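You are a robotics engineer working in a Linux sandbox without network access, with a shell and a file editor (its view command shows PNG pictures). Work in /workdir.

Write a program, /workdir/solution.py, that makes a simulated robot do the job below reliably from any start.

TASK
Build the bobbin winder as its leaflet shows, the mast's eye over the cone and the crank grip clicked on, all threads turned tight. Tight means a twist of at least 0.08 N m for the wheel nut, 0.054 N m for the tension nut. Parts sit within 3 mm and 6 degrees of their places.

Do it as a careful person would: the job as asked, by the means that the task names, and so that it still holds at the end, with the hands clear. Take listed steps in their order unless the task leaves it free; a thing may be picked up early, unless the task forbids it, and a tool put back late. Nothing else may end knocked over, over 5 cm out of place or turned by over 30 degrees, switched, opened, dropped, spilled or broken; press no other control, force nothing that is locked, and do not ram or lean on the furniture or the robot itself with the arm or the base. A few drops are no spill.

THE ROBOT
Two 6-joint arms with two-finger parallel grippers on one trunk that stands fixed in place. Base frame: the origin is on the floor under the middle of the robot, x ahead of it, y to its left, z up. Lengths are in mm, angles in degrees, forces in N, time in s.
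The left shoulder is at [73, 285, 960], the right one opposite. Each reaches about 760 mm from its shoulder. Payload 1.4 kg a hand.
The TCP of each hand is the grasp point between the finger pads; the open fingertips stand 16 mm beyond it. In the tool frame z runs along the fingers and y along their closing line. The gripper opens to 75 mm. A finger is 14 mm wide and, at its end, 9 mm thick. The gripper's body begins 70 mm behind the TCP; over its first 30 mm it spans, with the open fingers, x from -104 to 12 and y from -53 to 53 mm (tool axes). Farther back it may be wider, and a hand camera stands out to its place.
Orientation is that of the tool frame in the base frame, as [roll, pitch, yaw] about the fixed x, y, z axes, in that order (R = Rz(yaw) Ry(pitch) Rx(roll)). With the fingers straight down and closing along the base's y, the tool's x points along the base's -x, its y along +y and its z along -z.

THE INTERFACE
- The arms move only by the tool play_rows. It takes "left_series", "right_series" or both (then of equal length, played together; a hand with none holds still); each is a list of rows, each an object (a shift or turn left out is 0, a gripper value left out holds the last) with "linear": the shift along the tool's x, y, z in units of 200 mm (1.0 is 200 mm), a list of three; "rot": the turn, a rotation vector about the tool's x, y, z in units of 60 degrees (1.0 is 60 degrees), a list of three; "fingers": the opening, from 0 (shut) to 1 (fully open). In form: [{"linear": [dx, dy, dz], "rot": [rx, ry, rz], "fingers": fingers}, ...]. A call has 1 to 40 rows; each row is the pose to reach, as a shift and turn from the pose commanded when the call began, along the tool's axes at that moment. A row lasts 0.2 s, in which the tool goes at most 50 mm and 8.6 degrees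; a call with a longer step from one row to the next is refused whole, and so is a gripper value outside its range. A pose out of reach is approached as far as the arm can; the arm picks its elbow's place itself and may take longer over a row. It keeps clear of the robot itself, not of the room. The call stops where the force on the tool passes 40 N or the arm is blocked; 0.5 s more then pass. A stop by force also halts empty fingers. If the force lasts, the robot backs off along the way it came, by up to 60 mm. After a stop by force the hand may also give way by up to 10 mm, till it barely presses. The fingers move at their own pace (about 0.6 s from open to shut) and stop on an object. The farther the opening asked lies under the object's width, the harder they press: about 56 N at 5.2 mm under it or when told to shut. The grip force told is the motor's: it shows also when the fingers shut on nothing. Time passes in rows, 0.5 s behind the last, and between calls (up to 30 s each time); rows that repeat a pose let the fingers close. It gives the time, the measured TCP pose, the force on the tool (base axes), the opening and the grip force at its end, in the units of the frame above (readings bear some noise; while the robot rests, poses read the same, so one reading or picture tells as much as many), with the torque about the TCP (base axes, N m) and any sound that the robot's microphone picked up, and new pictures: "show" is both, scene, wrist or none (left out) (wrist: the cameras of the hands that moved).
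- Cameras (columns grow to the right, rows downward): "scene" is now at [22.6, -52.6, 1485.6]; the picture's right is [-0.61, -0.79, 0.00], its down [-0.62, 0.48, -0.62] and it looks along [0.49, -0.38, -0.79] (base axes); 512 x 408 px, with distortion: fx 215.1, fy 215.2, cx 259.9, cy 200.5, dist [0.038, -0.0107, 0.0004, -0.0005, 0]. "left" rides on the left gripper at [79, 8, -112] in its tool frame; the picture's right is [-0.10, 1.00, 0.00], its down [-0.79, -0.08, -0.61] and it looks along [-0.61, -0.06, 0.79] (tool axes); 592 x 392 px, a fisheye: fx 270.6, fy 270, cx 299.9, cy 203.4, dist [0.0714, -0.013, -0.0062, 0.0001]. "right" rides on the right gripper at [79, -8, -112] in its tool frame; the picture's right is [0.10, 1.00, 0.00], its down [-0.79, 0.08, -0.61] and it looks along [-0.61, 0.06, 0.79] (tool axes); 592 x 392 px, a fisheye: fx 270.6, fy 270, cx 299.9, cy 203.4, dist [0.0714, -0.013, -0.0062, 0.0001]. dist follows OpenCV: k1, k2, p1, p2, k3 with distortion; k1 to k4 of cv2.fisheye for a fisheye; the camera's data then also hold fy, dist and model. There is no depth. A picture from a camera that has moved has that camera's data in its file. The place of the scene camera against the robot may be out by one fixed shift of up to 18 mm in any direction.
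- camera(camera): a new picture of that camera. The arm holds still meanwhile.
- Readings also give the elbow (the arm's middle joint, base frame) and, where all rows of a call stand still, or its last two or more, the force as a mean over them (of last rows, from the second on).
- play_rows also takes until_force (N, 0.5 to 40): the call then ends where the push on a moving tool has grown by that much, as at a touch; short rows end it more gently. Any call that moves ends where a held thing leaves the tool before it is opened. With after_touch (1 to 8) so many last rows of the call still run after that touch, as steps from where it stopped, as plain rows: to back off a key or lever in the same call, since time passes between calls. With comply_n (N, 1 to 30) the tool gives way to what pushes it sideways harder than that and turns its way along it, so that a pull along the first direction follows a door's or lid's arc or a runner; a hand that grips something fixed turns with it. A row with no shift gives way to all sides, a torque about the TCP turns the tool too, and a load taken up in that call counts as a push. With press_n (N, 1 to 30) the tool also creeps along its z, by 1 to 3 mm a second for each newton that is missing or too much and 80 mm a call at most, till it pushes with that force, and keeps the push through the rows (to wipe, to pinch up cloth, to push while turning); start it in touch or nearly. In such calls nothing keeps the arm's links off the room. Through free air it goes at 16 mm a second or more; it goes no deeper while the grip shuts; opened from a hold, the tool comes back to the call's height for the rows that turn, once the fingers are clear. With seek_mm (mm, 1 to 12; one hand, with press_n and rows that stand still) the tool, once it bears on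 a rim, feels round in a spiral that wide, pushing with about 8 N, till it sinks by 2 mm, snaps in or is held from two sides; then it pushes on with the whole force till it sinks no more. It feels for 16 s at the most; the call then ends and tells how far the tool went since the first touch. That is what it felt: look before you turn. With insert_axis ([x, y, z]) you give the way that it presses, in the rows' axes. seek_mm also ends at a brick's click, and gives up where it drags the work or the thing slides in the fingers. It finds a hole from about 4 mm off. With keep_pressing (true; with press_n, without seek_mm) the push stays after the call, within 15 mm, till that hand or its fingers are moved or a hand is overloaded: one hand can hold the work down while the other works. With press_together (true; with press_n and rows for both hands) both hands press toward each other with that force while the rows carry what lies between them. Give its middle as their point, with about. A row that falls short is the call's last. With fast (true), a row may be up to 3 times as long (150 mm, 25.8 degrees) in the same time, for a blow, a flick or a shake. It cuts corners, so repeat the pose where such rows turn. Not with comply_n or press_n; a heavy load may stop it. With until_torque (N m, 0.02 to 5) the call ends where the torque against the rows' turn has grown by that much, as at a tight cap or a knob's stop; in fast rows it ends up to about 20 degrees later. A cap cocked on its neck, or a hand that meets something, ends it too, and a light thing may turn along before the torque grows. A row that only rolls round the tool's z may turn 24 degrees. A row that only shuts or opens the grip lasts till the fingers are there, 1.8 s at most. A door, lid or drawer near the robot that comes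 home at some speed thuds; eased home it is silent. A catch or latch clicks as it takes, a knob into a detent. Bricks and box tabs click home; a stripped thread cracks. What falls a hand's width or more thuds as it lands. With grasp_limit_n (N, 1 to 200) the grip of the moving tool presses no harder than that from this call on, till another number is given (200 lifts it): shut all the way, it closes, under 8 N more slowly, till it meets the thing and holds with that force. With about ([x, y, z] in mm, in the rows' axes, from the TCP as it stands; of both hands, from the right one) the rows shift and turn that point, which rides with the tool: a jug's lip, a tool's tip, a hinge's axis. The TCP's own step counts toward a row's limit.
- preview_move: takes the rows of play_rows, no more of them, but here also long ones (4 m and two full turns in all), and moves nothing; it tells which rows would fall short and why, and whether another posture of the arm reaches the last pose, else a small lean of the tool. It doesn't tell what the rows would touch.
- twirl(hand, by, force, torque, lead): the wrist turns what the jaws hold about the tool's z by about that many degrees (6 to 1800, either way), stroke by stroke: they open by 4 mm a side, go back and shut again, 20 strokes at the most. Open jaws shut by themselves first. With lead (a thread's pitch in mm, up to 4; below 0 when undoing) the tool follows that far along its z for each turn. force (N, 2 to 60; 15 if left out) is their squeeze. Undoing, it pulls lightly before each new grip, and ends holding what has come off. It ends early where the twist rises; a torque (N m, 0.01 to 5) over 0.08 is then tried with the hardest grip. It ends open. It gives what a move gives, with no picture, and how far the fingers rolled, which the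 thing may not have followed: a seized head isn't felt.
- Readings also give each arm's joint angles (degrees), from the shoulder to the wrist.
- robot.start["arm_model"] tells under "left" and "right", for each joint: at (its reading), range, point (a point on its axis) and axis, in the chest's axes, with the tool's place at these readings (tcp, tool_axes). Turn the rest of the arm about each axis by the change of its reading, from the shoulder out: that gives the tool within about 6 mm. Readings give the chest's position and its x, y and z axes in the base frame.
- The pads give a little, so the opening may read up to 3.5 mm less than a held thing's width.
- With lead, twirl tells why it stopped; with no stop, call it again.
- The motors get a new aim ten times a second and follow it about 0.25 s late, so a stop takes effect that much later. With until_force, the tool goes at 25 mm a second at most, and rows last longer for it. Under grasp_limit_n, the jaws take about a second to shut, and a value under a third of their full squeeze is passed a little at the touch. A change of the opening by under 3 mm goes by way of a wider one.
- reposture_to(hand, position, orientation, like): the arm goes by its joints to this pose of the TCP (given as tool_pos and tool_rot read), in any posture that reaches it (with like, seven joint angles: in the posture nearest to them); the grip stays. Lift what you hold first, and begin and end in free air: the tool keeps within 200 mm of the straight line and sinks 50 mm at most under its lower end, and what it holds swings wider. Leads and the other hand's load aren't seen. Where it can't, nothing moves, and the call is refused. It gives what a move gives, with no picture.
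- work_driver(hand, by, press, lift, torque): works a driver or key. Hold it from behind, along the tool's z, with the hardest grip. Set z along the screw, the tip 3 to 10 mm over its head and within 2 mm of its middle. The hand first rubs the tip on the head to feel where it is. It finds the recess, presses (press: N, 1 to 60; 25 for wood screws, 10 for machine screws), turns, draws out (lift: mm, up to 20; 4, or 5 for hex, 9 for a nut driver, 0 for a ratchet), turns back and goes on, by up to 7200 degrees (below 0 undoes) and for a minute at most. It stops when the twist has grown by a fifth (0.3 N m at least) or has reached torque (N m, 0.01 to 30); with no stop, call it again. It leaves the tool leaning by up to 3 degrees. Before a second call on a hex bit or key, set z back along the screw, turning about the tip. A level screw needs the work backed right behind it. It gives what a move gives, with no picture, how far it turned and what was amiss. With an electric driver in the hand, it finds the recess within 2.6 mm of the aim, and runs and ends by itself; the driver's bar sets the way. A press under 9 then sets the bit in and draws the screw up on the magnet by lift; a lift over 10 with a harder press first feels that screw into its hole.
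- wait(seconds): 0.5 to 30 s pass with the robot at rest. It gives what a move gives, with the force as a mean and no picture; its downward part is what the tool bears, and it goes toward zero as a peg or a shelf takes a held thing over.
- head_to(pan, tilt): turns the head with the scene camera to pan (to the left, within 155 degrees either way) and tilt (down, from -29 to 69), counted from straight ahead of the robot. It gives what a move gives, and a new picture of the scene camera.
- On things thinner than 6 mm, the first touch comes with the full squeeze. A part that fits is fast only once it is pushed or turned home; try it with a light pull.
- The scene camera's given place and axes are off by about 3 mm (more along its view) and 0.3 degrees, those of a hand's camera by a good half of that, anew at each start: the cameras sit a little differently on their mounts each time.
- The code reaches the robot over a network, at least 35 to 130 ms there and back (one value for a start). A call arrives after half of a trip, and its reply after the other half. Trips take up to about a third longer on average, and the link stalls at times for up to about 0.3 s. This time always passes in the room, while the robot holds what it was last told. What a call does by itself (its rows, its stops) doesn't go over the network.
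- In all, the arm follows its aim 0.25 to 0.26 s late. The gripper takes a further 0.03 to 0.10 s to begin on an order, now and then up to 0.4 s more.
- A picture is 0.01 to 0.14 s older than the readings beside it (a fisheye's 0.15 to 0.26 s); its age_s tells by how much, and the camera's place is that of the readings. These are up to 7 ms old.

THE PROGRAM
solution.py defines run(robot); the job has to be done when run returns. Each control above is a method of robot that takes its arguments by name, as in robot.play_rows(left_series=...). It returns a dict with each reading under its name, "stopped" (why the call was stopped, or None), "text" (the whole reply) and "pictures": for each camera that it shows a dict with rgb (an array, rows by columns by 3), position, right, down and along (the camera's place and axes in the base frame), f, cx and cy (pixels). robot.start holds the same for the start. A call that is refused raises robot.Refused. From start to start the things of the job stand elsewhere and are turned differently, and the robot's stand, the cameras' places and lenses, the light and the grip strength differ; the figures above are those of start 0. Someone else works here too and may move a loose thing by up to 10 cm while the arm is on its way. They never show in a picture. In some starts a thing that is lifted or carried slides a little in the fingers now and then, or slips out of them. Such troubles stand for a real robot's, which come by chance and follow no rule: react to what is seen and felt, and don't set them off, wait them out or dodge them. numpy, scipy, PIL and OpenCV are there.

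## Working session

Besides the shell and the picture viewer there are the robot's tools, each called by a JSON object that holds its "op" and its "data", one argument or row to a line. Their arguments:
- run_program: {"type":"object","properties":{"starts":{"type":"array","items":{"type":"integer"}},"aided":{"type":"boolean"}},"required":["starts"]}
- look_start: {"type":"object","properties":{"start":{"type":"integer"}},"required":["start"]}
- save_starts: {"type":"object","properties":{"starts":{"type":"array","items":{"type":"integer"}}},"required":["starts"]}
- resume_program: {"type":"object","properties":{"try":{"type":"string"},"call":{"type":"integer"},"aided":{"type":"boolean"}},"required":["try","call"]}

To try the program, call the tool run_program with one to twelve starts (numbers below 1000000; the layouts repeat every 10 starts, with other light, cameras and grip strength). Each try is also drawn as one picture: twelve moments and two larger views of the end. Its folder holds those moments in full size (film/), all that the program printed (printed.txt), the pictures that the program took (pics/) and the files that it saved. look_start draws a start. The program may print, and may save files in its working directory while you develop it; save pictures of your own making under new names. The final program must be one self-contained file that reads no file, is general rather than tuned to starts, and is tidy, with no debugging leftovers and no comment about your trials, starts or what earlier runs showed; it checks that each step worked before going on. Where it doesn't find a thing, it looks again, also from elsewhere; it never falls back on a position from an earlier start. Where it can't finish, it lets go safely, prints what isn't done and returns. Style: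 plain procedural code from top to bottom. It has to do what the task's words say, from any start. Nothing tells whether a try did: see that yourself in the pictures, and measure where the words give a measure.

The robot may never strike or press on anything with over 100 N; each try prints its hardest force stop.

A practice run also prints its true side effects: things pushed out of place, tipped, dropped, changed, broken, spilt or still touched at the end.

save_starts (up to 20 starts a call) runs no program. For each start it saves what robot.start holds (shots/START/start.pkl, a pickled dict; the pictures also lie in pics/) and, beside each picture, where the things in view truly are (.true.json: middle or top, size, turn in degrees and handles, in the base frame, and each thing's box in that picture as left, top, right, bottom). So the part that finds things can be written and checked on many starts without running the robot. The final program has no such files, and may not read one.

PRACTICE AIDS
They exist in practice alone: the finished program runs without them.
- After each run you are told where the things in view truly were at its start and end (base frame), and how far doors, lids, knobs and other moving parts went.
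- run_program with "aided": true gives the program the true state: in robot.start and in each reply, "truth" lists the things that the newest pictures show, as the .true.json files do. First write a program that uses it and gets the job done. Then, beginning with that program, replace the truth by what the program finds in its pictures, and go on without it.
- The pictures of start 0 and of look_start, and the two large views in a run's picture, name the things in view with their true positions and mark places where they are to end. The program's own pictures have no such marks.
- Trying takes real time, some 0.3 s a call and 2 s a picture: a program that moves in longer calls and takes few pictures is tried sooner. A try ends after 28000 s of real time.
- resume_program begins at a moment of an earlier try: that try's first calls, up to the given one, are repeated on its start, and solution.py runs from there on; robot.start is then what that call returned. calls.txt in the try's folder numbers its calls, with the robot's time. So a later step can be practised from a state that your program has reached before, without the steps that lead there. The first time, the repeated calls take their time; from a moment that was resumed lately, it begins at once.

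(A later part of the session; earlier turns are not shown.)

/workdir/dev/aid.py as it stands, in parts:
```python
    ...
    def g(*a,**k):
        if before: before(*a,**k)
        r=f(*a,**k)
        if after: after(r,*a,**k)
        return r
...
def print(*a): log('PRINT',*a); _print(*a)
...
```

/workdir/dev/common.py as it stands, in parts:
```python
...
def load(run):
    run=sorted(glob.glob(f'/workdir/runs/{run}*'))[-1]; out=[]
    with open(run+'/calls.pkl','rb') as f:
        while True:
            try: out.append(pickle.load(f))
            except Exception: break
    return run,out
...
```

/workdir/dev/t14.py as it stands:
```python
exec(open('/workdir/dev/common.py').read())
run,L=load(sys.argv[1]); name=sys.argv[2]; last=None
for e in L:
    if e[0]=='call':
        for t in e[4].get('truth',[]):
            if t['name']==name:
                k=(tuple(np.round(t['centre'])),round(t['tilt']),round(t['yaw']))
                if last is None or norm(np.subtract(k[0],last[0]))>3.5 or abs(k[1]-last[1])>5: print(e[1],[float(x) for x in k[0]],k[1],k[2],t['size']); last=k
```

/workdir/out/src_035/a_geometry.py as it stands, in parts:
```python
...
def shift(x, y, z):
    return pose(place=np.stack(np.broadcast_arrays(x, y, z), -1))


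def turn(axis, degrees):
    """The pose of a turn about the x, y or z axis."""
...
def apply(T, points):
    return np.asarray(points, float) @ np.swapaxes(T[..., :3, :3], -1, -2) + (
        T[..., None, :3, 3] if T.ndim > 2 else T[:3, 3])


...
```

```bash
cd /workdir && cat > dev/t15.py <<'EOF'
exec(open('/workdir/dev/common.py').read())
for r,n,name in [('027_start85',745,'winding cone'),('028_start94',406,'tension disc'),('028_start95',87,'thrust washer'),('028_start96',695,'winding cone'),('031_start120',114,'drive wheel'),('031_start127',246,'winder spindle'),('035_start153',113,'drive wheel'),('035_start155',252,'winder spindle'),('035_start156',547,'cone rod'),('028_start96',918,'thread mast'),('028_start96',1040,'thread mast'),('031_start126',728,'thread mast'),('031_start126',787,'thread mast'),('034_start136',305,'thread mast')]:
    run,L=load(r); C=[e for e in L if e[0]=='call']; c=[e for e in C if e[1]==n][0]; h='left' if 'left_series' in c[3] else 'right'
    b=[t for e in C for t in e[4].get('truth',[]) if t['name']=='winder base'][0]; B=inv(shift(*b['centre'][:2],740)@turn('z',b['yaw']))
    tr=lambda lo,hi:[(e[1],apply(B,t['centre']).round().tolist(),t['tilt']) for e in C if lo<=e[1]<=hi for t in e[4].get('truth',[]) if t['name']==name]
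    gr=max(e[1] for e in C if e[1]<n and e[3].get('grasp_limit_n') ); g=[e for e in C if e[1]==gr][0]; p=[e for e in C if e[1]<n and 'clock' in e[4]][-1]
    print(r,name,'grip at',gr,g[4]['clock'],'TCP',apply(B,g[4][h+'_tool_pos']).round(),'| before',p[4]['clock'],apply(B,p[4][h+'_tool_pos']).round(),'| stop',c[4].get('clock'),apply(B,c[4].get(h+'_tool_pos',[0,0,0])).round(),'|',tr(n-8,n-1)[-1:],tr(n+2,n+25)[:1],[l for l in c[4]['text'].split('\n') if 'heard' in l])
EOF
python dev/t15.py
```

```text
027_start85 winding cone grip at 743 1531.6 TCP [ 148. -537.  268.] | before 1533.6 [ 148. -537.  268.] | stop None [-218. -470. -740.] | [(744, [280.0, -225.0, 48.0], 3)] [(747, [279.0, -223.0, 48.0], 0)] []
028_start94 tension disc grip at 405 859.0 TCP [ -87. -155.   29.] | before 859.0 [ -87. -155.   29.] | stop 861.2 [ -87. -154.   70.] | [(405, [-25.0, -151.0, 15.0], 0)] [(408, [-86.0, -154.0, 15.0], 0)] []
028_start95 thrust washer grip at 86 175.1 TCP [-171. -120.   28.] | before 175.1 [-171. -120.   28.] | stop 177.4 [-170. -119.   69.] | [(86, [-170.0, -120.0, 16.0], 0)] [(89, [-170.0, -119.0, 15.0], 0)] []
028_start96 winding cone grip at 691 1491.2 TCP [ 389. -200.   72.] | before 1494.4 [ 391. -201.  113.] | stop 1497.6 [232. -44. 157.] | [(694, [394.0, -198.0, 88.0], 1)] [(697, [346.0, -129.0, 48.0], 0)] []
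031_start120 drive wheel grip at 113 293.2 TCP [ 348. -152.   28.] | before 293.2 [ 348. -152.   28.] | stop 295.4 [ 349. -149.   71.] | [(113, [349.0, -154.0, 13.0], 0)] [(116, [347.0, -155.0, 13.0], 0)] []
031_start127 winder spindle grip at 242 556.1 TCP [-68. 247.  26.] | before 559.3 [-68. 246.  67.] | stop 561.9 [ 11. 148. 124.] | [(245, [-65.0, 244.0, 60.0], 0)] [(248, [-47.0, 206.0, 18.0], 0)] []
035_start153 drive wheel grip at 112 227.3 TCP [ 116. -145.   28.] | before 227.3 [ 116. -145.   28.] | stop 229.7 [ 115. -143.   70.] | [(112, [117.0, -144.0, 13.0], 0)] [(115, [115.0, -144.0, 13.0], 0)] []
035_start155 winder spindle grip at 248 525.4 TCP [-2. 91. 28.] | before 528.4 [-2. 91. 67.] | stop 530.6 [ 61.  67. 100.] | [(251, [-1.0, 90.0, 57.0], 1)] [(254, [25.0, 105.0, 18.0], 0)] []
035_start156 cone rod grip at 543 1211.2 TCP [193.  32.  58.] | before 1214.4 [190.  32.  96.] | stop 1218.8 [-94.  -4.  87.] | [(546, [194.0, 35.0, 87.0], 0)] [(549, [-81.0, 5.0, 63.0], 4)] []
028_start96 thread mast grip at 914 2009.2 TCP [418. -26.  24.] | before 2013.3 [421. -28.  63.] | stop 2016.6 [310. -73. 176.] | [(917, [395.0, -5.0, 46.0], 93)] [(920, [356.0, -10.0, 7.0], 92)] ['heard: thud']
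028_start96 thread mast grip at 1036 2286.6 TCP [ 229. -147.   17.] | before 2291.1 [ 230. -148.   58.] | stop 2294.8 [100.  -9. 161.] | [(1039, [267.0, -129.0, 46.0], 91)] [(1042, [218.0, -21.0, 7.0], 92)] []
031_start126 thread mast grip at 724 1588.6 TCP [417. -30.  24.] | before 1592.7 [419. -32.  62.] | stop 1595.0 [313. -95.  58.] | [(727, [393.0, -18.0, 46.0], 92)] [(730, [307.0, -64.0, 8.0], 92)] []
031_start126 thread mast grip at 783 1719.0 TCP [ 218. -173.   19.] | before 1723.2 [ 220. -173.   58.] | stop 1727.8 [136. -34. 124.] | [(786, [210.0, -140.0, 47.0], 92)] [(789, [186.0, -23.0, 8.0], 92)] []
034_start136 thread mast grip at 301 617.4 TCP [  69. -160.   22.] | before 621.1 [  70. -159.   63.] | stop 626.3 [-10. -13. 172.] | [(304, [73.0, -126.0, 48.0], 92)] [(307, [14.0, 6.0, 17.0], 93)] []
```

```bash
cd /workdir && awk '/STEP washer 0/,/STEP wheel 0/' runs/035_start152/log.txt | cut -c1-170 | head -50; awk '/STEP mast 0/,0' runs/035_start152/log.txt | grep -v "side foot" | cut -c1-170 | head -70; grep -E "find (mast|washer|board)" runs/035_start152/log.txt | head -5; awk '/STEP tension nut 0/,/STEP rod 0/' runs/035_start151/log.txt | cut -c1-170 | head -16
```

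```text
[68 138] STEP washer 0
[73 160]   see washer insp 0.52 0.92 [-0.3  2.7  0.2]
[73 160]  pick washer left tilt 25 at [-0.  4. 15.]
[76 165]   see washer pick 0.0 0.47 [0. 0. 0.]
[76 165] PRINT Trying the washer again: the washer isn't where it was
[82 173] STEP washer 1
[85 178]   see washer insp 0.65 0.91 [ 0.  -0.4  0.2]
[85 178]  pick washer left tilt 25 at [-2.  3. 15.]
[88 183]   see washer pick 0.0 0.45 [0. 0. 0.]
[88 183] PRINT Trying the washer again: the washer isn't where it was
[94 191] STEP washer 2
[97 197]   see washer insp 0.66 0.91 [-0.7  0.7  1.3]
[97 197]  pick washer left tilt 25 at [ 1.  4. 15.]
[100 201]   see washer pick 0.51 0.45 [1.1 0.1 0.4]
[103 207]   see washer pick 0.0 0.35 [0. 0. 0.]
[108 215]  picked w 19.3 sc 0.32 slip [-0.  -0.  -0.   0.7  0.5 -1. ] err [ 0.1 -1.5 13.7  0. ]
[108 215]  work yaw -50.0 stroke 0.0 tilt 25
[111 219]   near [-1.5 -0.7 15.1] true [-1.7 -1.7 28.5  0. ] slip [0. 0. 0.] sc 0.33 0.68
[113 222]   near [-1.2  0.3  6.2] true [-1.6 -0.3 19.5  1. ] slip [0.1 0.  0. ] sc 0.3 0.64
[114 225]   in? True [ 9.9  4.1 -9.5]
[118 233]   push 4 [  1.1   0.9 -41.8]
[119 233]   touch [  0.3  -0.3 -41.3] true [  0.6   0.2 -28.5   1. ] slip [ 0.2 -0.4  0.4] sc 0.52 0.61
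[119 233]   lowered True
[123 237]  seated True 1 seen [ 0.3  0.1 -0.4] true [0.6 0.2 0.5 0. ]
[123 237] RESULT washer True cpu 70
[123 237] CHECKPOINT washer
[123 237] STEP wheel 0
[673 1327] STEP mast 0
[673 1327]  turning [ 0. 33. 75. 32.]
[684 1350]  inspect mast False [134.9 253.  -28.4  92. ]
[684 1350]  FIND AGAIN mast
[688 1358]   takeover moved [-0.  -0.3  0.5 -0.1 -0.1 -0.1] 2.3
[692 1368] PRINT Trying the mast again: no hand can look at that place
[698 1377] STEP mast 1
[707 1385]  inspect mast False [181.9 334.2 -33.   92. ]
[707 1385]  FIND AGAIN mast
[715 1418]  find mast True 2 [ 99.  268.6 -17.6  92. ]
[716 1425]   takeover moved [ 0.  -0.2  0.6 -0.3 -0.   0. ] 7.2
[724 1432]  inspect mast True [103.3 266.5 -15.1  92. ]
[724 1432]  detour mast 222
[724 1432]  pick mast right tilt 71 at [-64. -46. 151.]
[727 1454]   see mast pick 0.25 0.68 [0.2 2.9 0. ]
[727 1454] PRINT Trying the mast again: the mast isn't where it was
[735 1469] STEP mast 2
[739 1474]   takeover moved [-0.2 -0.2  0.5 -0.3  0.2  0.1] 0.9
[753 1498]  inspect mast True [ 0.9 -0.6 -0.9 92. ]
[753 1498]  detour mast 57
[753 1498]  pick mast left tilt -32 at [ 4. -7. 84.]
[754 1513]   takeover moved [-0.   0.2 -0.5  0.4 -0.  -0.1] 14.9
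[756 1517]   see mast pick 0.57 0.92 [-0.8 -0.6  0.4]
[760 1525]   see mast pick 0.61 0.92 [0.1 0.6 0.5]
[763 1531] PRINT Trying the mast again: the fingers missed the mast
[769 1542] STEP mast 3
[778 1557]  inspect mast True [ 0.2 -1.4 -1.5 92. ]
[778 1557]  detour mast 60
[778 1557]  pick mast right tilt 3 at [  4.  -8. 102.]
[783 1581]   see mast pick 0.6 0.92 [-3.3 -1.1 -0.2]
[785 1584]   see mast pick 0.55 0.89 [ 0.2  0.1 -0.2]
[790 1592]  picked w 2.4 sc 0.41 slip [ 0.2  0.1  0.6  0.6  0.7 -0.3] err [-3.3 -3.5 -2.  92. ]
[798 1608]  laid mast [417. -74. 746.] err [-1.5 -4.6  0.9 92. ]
[802 1615]   takeover moved [-0.   0.1 -0.5  0.3  0.1  0.1] 1.0
[807 1622]  inspect mast True [-3.2 -1.5  0.4 92. ]
[807 1622]  detour mast 58
[807 1622]  pick mast right tilt -22 at [ 4. -7. 82.]
[808 1637]   takeover moved [ 0.1  0.5 -0.6  0.5 -0.  -0. ] 15.0
[810 1644]   see mast pick 0.58 0.9 [-0.9 -1.   1.7]
[812 1647]   see mast pick 0.69 0.84 [ 0.1 -0.2  2.8]
[817 1655]  picked w 2.4 sc 0.73 slip [-0.9 -0.4 -2.4  0.8 -1.3 -0.2] err [-3.8 -2.3 -0.5 92. ]
[817 1655]  work yaw 90.0 stroke 0.0 tilt 71
[821 1667]   watch True 457
[823 1667]   near [-0.4 -1.6 13.9] true [-1.6 -1.5 13.1  1. ] slip [-0.1 -0.1 -0.5] sc 0.77 0.6
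[826 1672]   near [-2.2  0.6  4.3] true [-1.1  0.7  4.3  0. ] slip [ 0.9 -1.6 -0.2] sc 0.79 0.64
[827 1678]   in? True [ 0.3  0.5 -4.7]
[830 1683]   push 4 [  0.5   0.6 -25.7]
[832 1683]   touch [  0.    0.6 -23.5] true [ -1.2   0.1 -23.5   0. ] slip [-0.1  0.2 -0.2] sc 0.75 0.64
[832 1683]   lowered True
[841 1698]  seated True 2 seen [-0.7  0.6  0.3] true [-0.4 -1.3  0.3  1. ]
[841 1698]  eye False 89.35
[841 1698] RESULT mast False cpu 260
[844 1702] STEP mast 4
[844 1702]  pick mast left tilt 60 at [ 6. -5. 84.]
[845 1706]   takeover moved [-0.   0.3 -0.5  0.2  0.   0. ] 3.4
[849 1716]   see mast pick 0.62 0.52 [ 0.2  0.2 -0.2]
[853 1724]   see mast pick 0.7 0.63 [-0.8  0.9  0.8]
[856 1728]  picked w 2.2 sc 0.73 slip [-0.6  0.4 -0.1 -0.3 -0.6  0.7] err [-0.  -1.5 -1.6  1. ]
[856 1728]  work yaw 0.0 stroke 0.0 tilt 60
[860 1740]   watch True 328
[862 1740]   near [-2.  -0.6 16.4] true [-2.4  0.4 15.8  0. ] slip [-0.5 -0.5  1. ] sc 0.83 0.76
[865 1744]   near [-1.8  1.6  4.1] true [-0.6  1.1  3.2  0. ] slip [-1.  -0.3  0.6] sc 0.78 0.81
[866 1749]   in? False [ 1.3  0.3 -0. ]
[868 1749]   touch [1.3 0.4 0.1] true [ 1.9  0.2 -0.1  0. ] slip [-0.7 -0.1 -0.1] sc 0.77 0.77
[869 1760]   rub [ 0.2 -0.5] 2.0 [ 2.3 -2.1 -8.4]
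[869 1760]   in? True [ 2.3 -2.1 -8.4]
[872 1765]   push 4 [  1.3  -0.1 -24.6]
[874 1765]   touch [  0.9  -0.4 -23.5] true [  1.9  -2.1 -23.7   1. ] slip [-0.9  0.3  0.4] sc 0.78 0.74
[874 1765]   lowered True
[883 1782]  seated True 2 seen [-0.1  0.1  0.2] true [0.5 0.1 0.8 1. ]
[65 103]  find board True 8 [-397.3   38.9  -71.    92. ]
[65 103]  find washer True 8 [ 2.5 -4.  12.5  0. ]
[68 138]  find mast True 9 [ 3.3 -0.6  0.1 92. ]
[715 1418]  find mast True 2 [ 99.  268.6 -17.6  92. ]
[507 1073] STEP tension nut 0
[510 1078]   see tension nut insp 0.84 0.9 [ 1.4 -0.5 -0.8]
[510 1078]  pick tension nut left tilt 5 at [ 0.  1. 19.]
[513 1082]   see tension nut pick 0.09 0.0 [ 0.9  2.6 -0.3]
[513 1082] PRINT Trying the tension nut again: the tension nut isn't where it was
[519 1090] STEP tension nut 1
[522 1096]   see tension nut insp 0.08 0.0 [ 7.8  5.7 -0.1]
[525 1100]   see tension nut insp 0.08 0.0 [ 0.9 -2.7  0.3]
[525 1100]  FIND AGAIN tension nut
[531 1107]  find tension nut True 2 [ 3.9 -0.   0.   0. ]
[531 1107]  pick tension nut left tilt 0 at [ 0.  0. 18.]
[534 1111]   see tension nut pick 0.75 0.75 [ 1.4 -1.   0.1]
[537 1117]   see tension nut pick 0.53 0.75 [-0.4  0.3 -0.1]
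[540 1120]  picked w 16.4 sc 0.69 slip [-0.6  0.4 -0.  -0.2 -0.8  0.4] err [ 2.2 -0.7  0.6  0. ]
[540 1120]  work yaw 180.0 stroke 160.0 tilt -1
[543 1126]   near [ 0.8  0.5 14. ] true [ 0.7  0.2 14.8  1. ] slip [-0.4 -0.6  0.4] sc 0.67 0.7
```

```bash
cd /workdir && python dev/t14.py 035_start152 "thread mast"; cat dev/pics.py; python - <<'EOF'
exec(open('/workdir/dev/common.py').read())
run,L=load('035_start152'); print([(e[1],e[2]['hand']) for e in L if e[0]=='view' and 673<=e[1]<=755])
EOF
```

```text
0 [692.0, -200.0, 748.0] 92 101 [66.0, 49.0, 158.0]
461 [702.0, -186.0, 748.0] 92 123 [66.0, 49.0, 158.0]
462 [699.0, -186.0, 776.0] 91 122 [66.0, 49.0, 158.0]
465 [472.0, -82.0, 761.0] 91 122 [66.0, 49.0, 158.0]
467 [473.0, -82.0, 749.0] 91 122 [66.0, 49.0, 158.0]
616 [472.0, -78.0, 748.0] 92 121 [66.0, 49.0, 158.0]
763 [473.0, -78.0, 755.0] 92 122 [66.0, 49.0, 158.0]
765 [475.0, -82.0, 748.0] 92 122 [66.0, 49.0, 158.0]
789 [477.0, -81.0, 787.0] 92 122 [66.0, 49.0, 158.0]
792 [496.0, -115.0, 769.0] 90 -145 [66.0, 49.0, 158.0]
794 [496.0, -116.0, 751.0] 90 -145 [66.0, 49.0, 158.0]
816 [496.0, -116.0, 787.0] 92 -144 [66.0, 49.0, 158.0]
819 [555.0, 153.0, 863.0] 1 -126 [66.0, 49.0, 158.0]
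824 [558.0, 152.0, 853.0] 0 -130 [66.0, 49.0, 158.0]
827 [557.0, 153.0, 845.0] 0 -129 [66.0, 49.0, 158.0]
828 [557.0, 153.0, 835.0] 0 -129 [66.0, 49.0, 158.0]
829 [557.0, 153.0, 827.0] 0 -129 [66.0, 49.0, 158.0]
855 [558.0, 154.0, 864.0] 1 -129 [66.0, 49.0, 158.0]
858 [591.0, 114.0, 865.0] 0 141 [66.0, 49.0, 158.0]
863 [590.0, 113.0, 853.0] 0 140 [66.0, 49.0, 158.0]
866 [588.0, 116.0, 849.0] 0 141 [66.0, 49.0, 158.0]
869 [590.0, 115.0, 840.0] 0 141 [66.0, 49.0, 158.0]
870 [590.0, 116.0, 831.0] 1 140 [66.0, 49.0, 158.0]
871 [590.0, 116.0, 825.0] 1 141 [66.0, 49.0, 158.0]
# pics.py run:n,n ... : raw pictures with the last held fit
exec(open('/workdir/dev/common.py').read())
ims=[]; sc=float(os.environ.get('SC',1))
for arg in sys.argv[1:]:
    r,ns=arg.split(':'); run,L=load(r); allv=[e[1] for e in L if e[0]=='view']
    for n in map(int,ns.split(',')):
        n=min(allv,key=lambda m:abs(m-n)); v=get_view(run,L,n); im=canvas(v,sc,.8); txt=''
        fs=[e for e in L if e[0]=='fit' and e[1]==n and isinstance(e[2],str)]; best={}
        for e in fs:
            if e[2] not in best or e[5]>=best[e[2]][5]: best[e[2]]=e
        for (k,e),col in zip(best.items(),[(0,255,0),(0,0,255),(255,255,0),(255,0,255)]*5):
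            v.T=e[7]; txt+=f' {k} {e[5]:.2f}/{e[6]}'
            if not os.environ.get('RAW'): draw(im,v,SHAPES[k],e[4],sc,col,e[8],9)
        ims.append(label(im[::-1,::-1] if os.environ.get('FLIP') else im,f'{r[-2:]}:{n}{txt}'))
sheet(ims,int(os.environ.get('COLS',3)))
[(673, 'left'), (678, 'right'), (681, 'right'), (684, 'right'), (687, 'right'), (692, 'left'), (698, 'left'), (701, 'left'), (704, 'left'), (707, 'left'), (710, 'left'), (715, 'right'), (718, 'right'), (721, 'right'), (724, 'right'), (727, 'right'), (735, 'left'), (738, 'left'), (741, 'left'), (744, 'left'), (747, 'left'), (750, 'left'), (753, 'left')]
```

```bash
cd /workdir && grep -nE "mast" runs/035_start152/log.txt | sed -n 1,14p | cut -c1-170; RAW=1 SC=0.8 COLS=3 python dev/pics.py 035_start152:678,681,684,687,698,701,710,715,718 && echo ok
```

```text
20:[68 138]  find mast True 9 [ 3.3 -0.6  0.1 92. ]
346:[673 1327] STEP mast 0
348:[684 1350]  inspect mast False [134.9 253.  -28.4  92. ]
349:[684 1350]  FIND AGAIN mast
351:[692 1368] PRINT Trying the mast again: no hand can look at that place
352:[698 1377] STEP mast 1
353:[707 1385]  inspect mast False [181.9 334.2 -33.   92. ]
354:[707 1385]  FIND AGAIN mast
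355:[715 1418]  find mast True 2 [ 99.  268.6 -17.6  92. ]
357:[724 1432]  inspect mast True [103.3 266.5 -15.1  92. ]
358:[724 1432]  detour mast 222
359:[724 1432]  pick mast right tilt 71 at [-64. -46. 151.]
360:[727 1454]   see mast pick 0.25 0.68 [0.2 2.9 0. ]
361:[727 1454] PRINT Trying the mast again: the mast isn't where it was
ok
```

```bash
cd /workdir && ls && wc -l src/* && cp -r src out/src_036pre && cat dev/build.sh
```

```text
__pycache__
dev
out
pics
runs
shots
solution.py
src
start0
    97 src/a_geometry.py
    81 src/b_kit.py
   440 src/c_arm.py
   338 src/d_see.py
   259 src/e_room.py
   338 src/f_find.py
   267 src/g_plan.py
   762 src/h_handle.py
  2582 total
#!/bin/sh
# usage: build.sh [experiment file]; "final" leaves the hook out
cd /workdir
if [ "$1" = final ]; then cat src/*.py > solution.py; else cat src/*.py dev/hook.py dev/aid.py $1 > solution.py; fi
python -m py_compile solution.py && wc -l solution.py
```

```bash
cd /workdir && cat src/a_geometry.py src/b_kit.py
```

```text
"""Builds the bobbin winder in the order of its leaflet.

The head camera finds the bench and the winder's base. The hand cameras find the parts by fitting
their outlines, and the same fits calibrate the soft arms. Lengths are in mm; poses are 4 x 4
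matrices in the robot's base frame.
"""
from types import SimpleNamespace as Record

import cv2
import numpy as np
from numpy.linalg import inv, norm
from scipy.spatial.transform import Rotation

HANDS = ("left", "right")
TABLE = 740.0
UP = np.array([0.0, 0.0, 1.0])

job = Record()      # all that is known about the robot, the room and the parts during a run


# ------------------------------------------------------------------ geometry

def unit(v):
    return v / np.maximum(norm(v, axis=-1, keepdims=True), 1e-9)


def pose(rotation=np.eye(3), place=(0, 0, 0)):
    rotation, place = np.asarray(rotation, float), np.asarray(place, float)
    T = np.zeros(np.broadcast_shapes(rotation.shape[:-2], place.shape[:-1]) + (4, 4))
    T[..., :3, :3], T[..., :3, 3], T[..., 3, 3] = rotation, place, 1
    return T


def shift(x, y, z):
    return pose(place=np.stack(np.broadcast_arrays(x, y, z), -1))


def turn(axis, degrees):
    """The pose of a turn about the x, y or z axis."""
    angle = np.radians(degrees)
    i, j = {"x": (1, 2), "y": (2, 0), "z": (0, 1)}[axis]
    T = np.tile(np.eye(4), np.shape(angle) + (1, 1))
    T[..., i, i] = T[..., j, j] = np.cos(angle)
    T[..., j, i], T[..., i, j] = np.sin(angle), -np.sin(angle)
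    return T


def motion(step):
    """The pose of six numbers: a rotation vector in degrees and a shift."""
    step = np.asarray(step, float)
    return pose(Rotation.from_rotvec(step[..., :3], degrees=True).as_matrix(), step[..., 3:])


def step_of(T):
    """The six numbers of a pose; the inverse of motion."""
    return np.concatenate([Rotation.from_matrix(T[..., :3, :3]).as_rotvec(degrees=True), T[..., :3, 3]], -1)


def apply(T, points):
    return np.asarray(points, float) @ np.swapaxes(T[..., :3, :3], -1, -2) + (
        T[..., None, :3, 3] if T.ndim > 2 else T[:3, 3])


def heading(v):
    return np.degrees(np.arctan2(v[..., 1], v[..., 0]))


def lean(T):
    """The angle between a pose's z axis and the vertical."""
    return np.degrees(np.arccos(np.clip(T[..., 2, 2], -1, 1)))


def wrap(degrees):
    return (degrees + 180) % 360 - 180


def aligned(a, b):
    """The shortest turn that takes direction a to direction b."""
    axis = np.cross(unit(a), unit(b))
    return motion(np.r_[unit(axis) * np.degrees(np.arctan2(norm(axis), unit(a) @ unit(b))), 0, 0, 0])


def solid(profile, bore=0.0, at=np.eye(4), half=(0, 0), shows=True):
    """A turned body from (radius, height) pairs; with half, a slab with corners of that radius."""
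    profile = np.array(profile, float)
    return Record(r=profile[:, 0], z=profile[:, 1], bore=bore, T=at, half=np.array(half, float), shows=shows)


def box(low, high):
    middle, half = np.add(low, high) / 2, np.subtract(high, low) / 2
    return solid([(0.1, low[2]), (0.1, high[2])], at=shift(middle[0], middle[1], 0), half=half[:2])


def bar(start, end, radius):
    along = np.subtract(end, start, dtype=float)
    return solid([(radius, 0), (radius, norm(along))], at=shift(*start) @ aligned(UP, along))


# ------------------------------------------------------------------ the kit

# Places on the winder's base, in its own frame.
PLATE = 20.0
AXLE, PIN, POST, HOLE, SOCKET = (52.0, 0.0), (108.2, 0.0), (-25.0, -25.0), (-95.0, -5.0), (-40.0, 33.0)
AXLE_TOP, PIN_TOP, POST_TOP, COLLAR_TOP, SOCKET_TOP = 57.0, 33.0, 64.2, 31.8, 30.0
CRANK, CRANK_TOP = (32.0, 0.0), 23.1       # the crank pin, on the wheel
MAST_FOOT, MAST_TOP, MAST_EYE = 44.0, 155.5, np.subtract(HOLE, SOCKET)
STAND = 13.0        # the height of the board's stands


def ring(radius, height, bore):
    return [solid([(radius, 0.7), (radius, height)], bore)]


SHAPES = {
    "base": [solid([(12.4, 2.4), (12.4, PLATE)], half=(117.6, 37.6)),
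             solid([(4.65, PLATE - 0.02), (4.65, PLATE + 0.02)], 4.6, shift(*HOLE, 0)),
             solid([(8, PLATE), (8, COLLAR_TOP), (2.8, COLLAR_TOP), (2.8, POST_TOP - 0.6), (2.2, POST_TOP)], at=shift(*POST, 0)),
             solid([(4, PLATE), (4, 51), (3, 51), (3, AXLE_TOP - 0.6), (2.4, AXLE_TOP)], at=shift(*AXLE, 0)),
             solid([(2.9, PLATE), (2.9, PIN_TOP)], at=shift(*PIN, 0)),
             solid([(2, PLATE), (2, SOCKET_TOP)], at=shift(*SOCKET, 0), half=(6.7, 6.7)),
             solid([(0.2, SOCKET_TOP - 0.02), (0.2, SOCKET_TOP + 0.02)], 0.1, shift(*SOCKET, 0), half=(4.4, 4.4))],
    "board": [solid([(0.1, 0.5), (0.1, 6)], half=(90, 25))] + [box((x - 6, -6, 6), (x + 6, 6, STAND)) for x in (-60, 0, 60)],
    "block": [solid([(0.1, 0.5), (0.1, 22)], half=(46, 22))],
    "washer": ring(10.7, 5, 4.5),
    "wheel": [solid([(41.7, 1), (41.7, 9.9), (12.9, 9.9), (12.9, 26)], 4.2),
              solid([(2.45, 9.9), (2.45, CRANK_TOP)], at=shift(*CRANK, 0))],
    "wheel nut": ring(10.9, 11, 3.3),
    "crank grip": [solid([(5.9, 0.4), (5.9, 12), (8.3, 21.9), (8.4, 29.8), (4.9, 34)])],
    "spindle": [solid([(12.5, 0), (12.5, 2.5), (8.9, 2.5), (8.9, 22.4), (2.7, 22.4), (2.7, 37)])],
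    "tyre": ring(13.5, 9, 9.5),
    "bobbin": [solid([(10.1, 0.7), (10.1, 1.4), (4.5, 1.4), (4.5, 11.3), (10.1, 11.3), (10.1, 12)], 3.1)],
    "disc": [solid([(6, 0), (13.2, 2.8), (13.2, 3.7), (6, 5)], 3.1)],
    "spring": ring(5.4, 16, 4.0),
    "tension nut": ring(8.7, 10, 3.5),
    "rod": [solid([(4.4, 0), (4.4, 13), (3, 13), (3, 85)])],
    "seat": [solid([(22.9, 0.6), (22.9, 3.1), (11.3, 3.1), (9.5, 28)], 3.2)],
    "cone": [solid([(20.1, 0), (18.3, 5.5), (17.45, 30), (15.2, 60), (13.5, 83.7), (12.35, 86.2), (12.35, 95)], 8.2)],
    "mast": [box((-4, -4, 0), (4, 4, MAST_FOOT)), bar((0, 0, MAST_FOOT), (0, 0, MAST_TOP), 2),
             bar((0, 0, MAST_TOP), (*0.9 * MAST_EYE, MAST_TOP), 2), solid([(7, -1.6), (7, 1.6)], 3.8, shift(*MAST_EYE, MAST_TOP))],
}

# The cone's orange thread, and the white collar that hides some of it.
WINDING = [solid([(18.2, 5.85), (17.35, 30), (15, 60), (13.3, 83.7), (12.25, 86.2)]), solid([(12.25, 86), (12.25, 95)], shows=False)]

# Colours, as logarithms: how much lighter (0 for any lightness), redder and yellower than the table.
WOOD, BRASS, STEEL, BLACK = (0, 0.29, 0.37), (0, 0.25, 0.84), (0.25, 0, 0), (-0.65, 0, 0)
LOOKS = {"board": WOOD, "block": WOOD, "washer": BRASS, "wheel": (0, 1.02, 0.07), "wheel nut": BLACK, "crank grip": WOOD,
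         "spindle": STEEL, "tyre": BLACK, "bobbin": (0, -0.26, -0.12), "disc": (0.4, 0.02, 0.01), "spring": STEEL,
         "tension nut": BRASS, "rod": (0, 0.05, 0.03), "seat": (0.4, 0.01, 0.05), "cone": (0, 0.62, 0.81), "mast": (0, 0, 0)}


WEIGHTS = {"wheel": 0.6, "spindle": 0.5, "mast": 0.35, "rod": 0.2, "cone": 0.25}      # N; the other parts weigh little


def placed(shape, T):
    return [Record(**{**vars(s), "T": T @ s.T}) for s in shape]


def step(kind, host, at, mouth, rest, top=None, twist=0.0):
    """A step of the leaflet: on its host, the part enters at the height mouth and comes to rest; top is the host's highest point there."""
    return Record(kind=kind, host=host, at=at, mouth=mouth, rest=rest, top=top or mouth, twist=twist)


STEPS = [step("washer", "base", AXLE, AXLE_TOP, PLATE),
         step("wheel", "base", AXLE, AXLE_TOP, 25.0),
         step("wheel nut", "base", AXLE, AXLE_TOP, 51.0, twist=0.08),
         step("crank grip", "wheel", CRANK, CRANK_TOP, 10.0),
         step("spindle", "base", PIN, PIN_TOP, PLATE),
         step("tyre", "spindle", (0, 0), 22.4, 4.0, top=37.0),
         step("bobbin", "spindle", (0, 0), 37.0, 22.4),
         step("disc", "base", POST, POST_TOP, 32.0),
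         step("disc", "base", POST, POST_TOP, 37.0),
         step("spring", "base", POST, POST_TOP, 42.0),
         step("tension nut", "base", POST, POST_TOP, 58.0, twist=0.054),
         step("rod", "base", HOLE, PLATE, 6.0),
         step("seat", "rod", (0, 0), 85.0, 14.0),
         step("cone", "rod", (0, 0), 85.0, 18.0),
         step("mast", "base", SOCKET, SOCKET_TOP, 6.0)]
```

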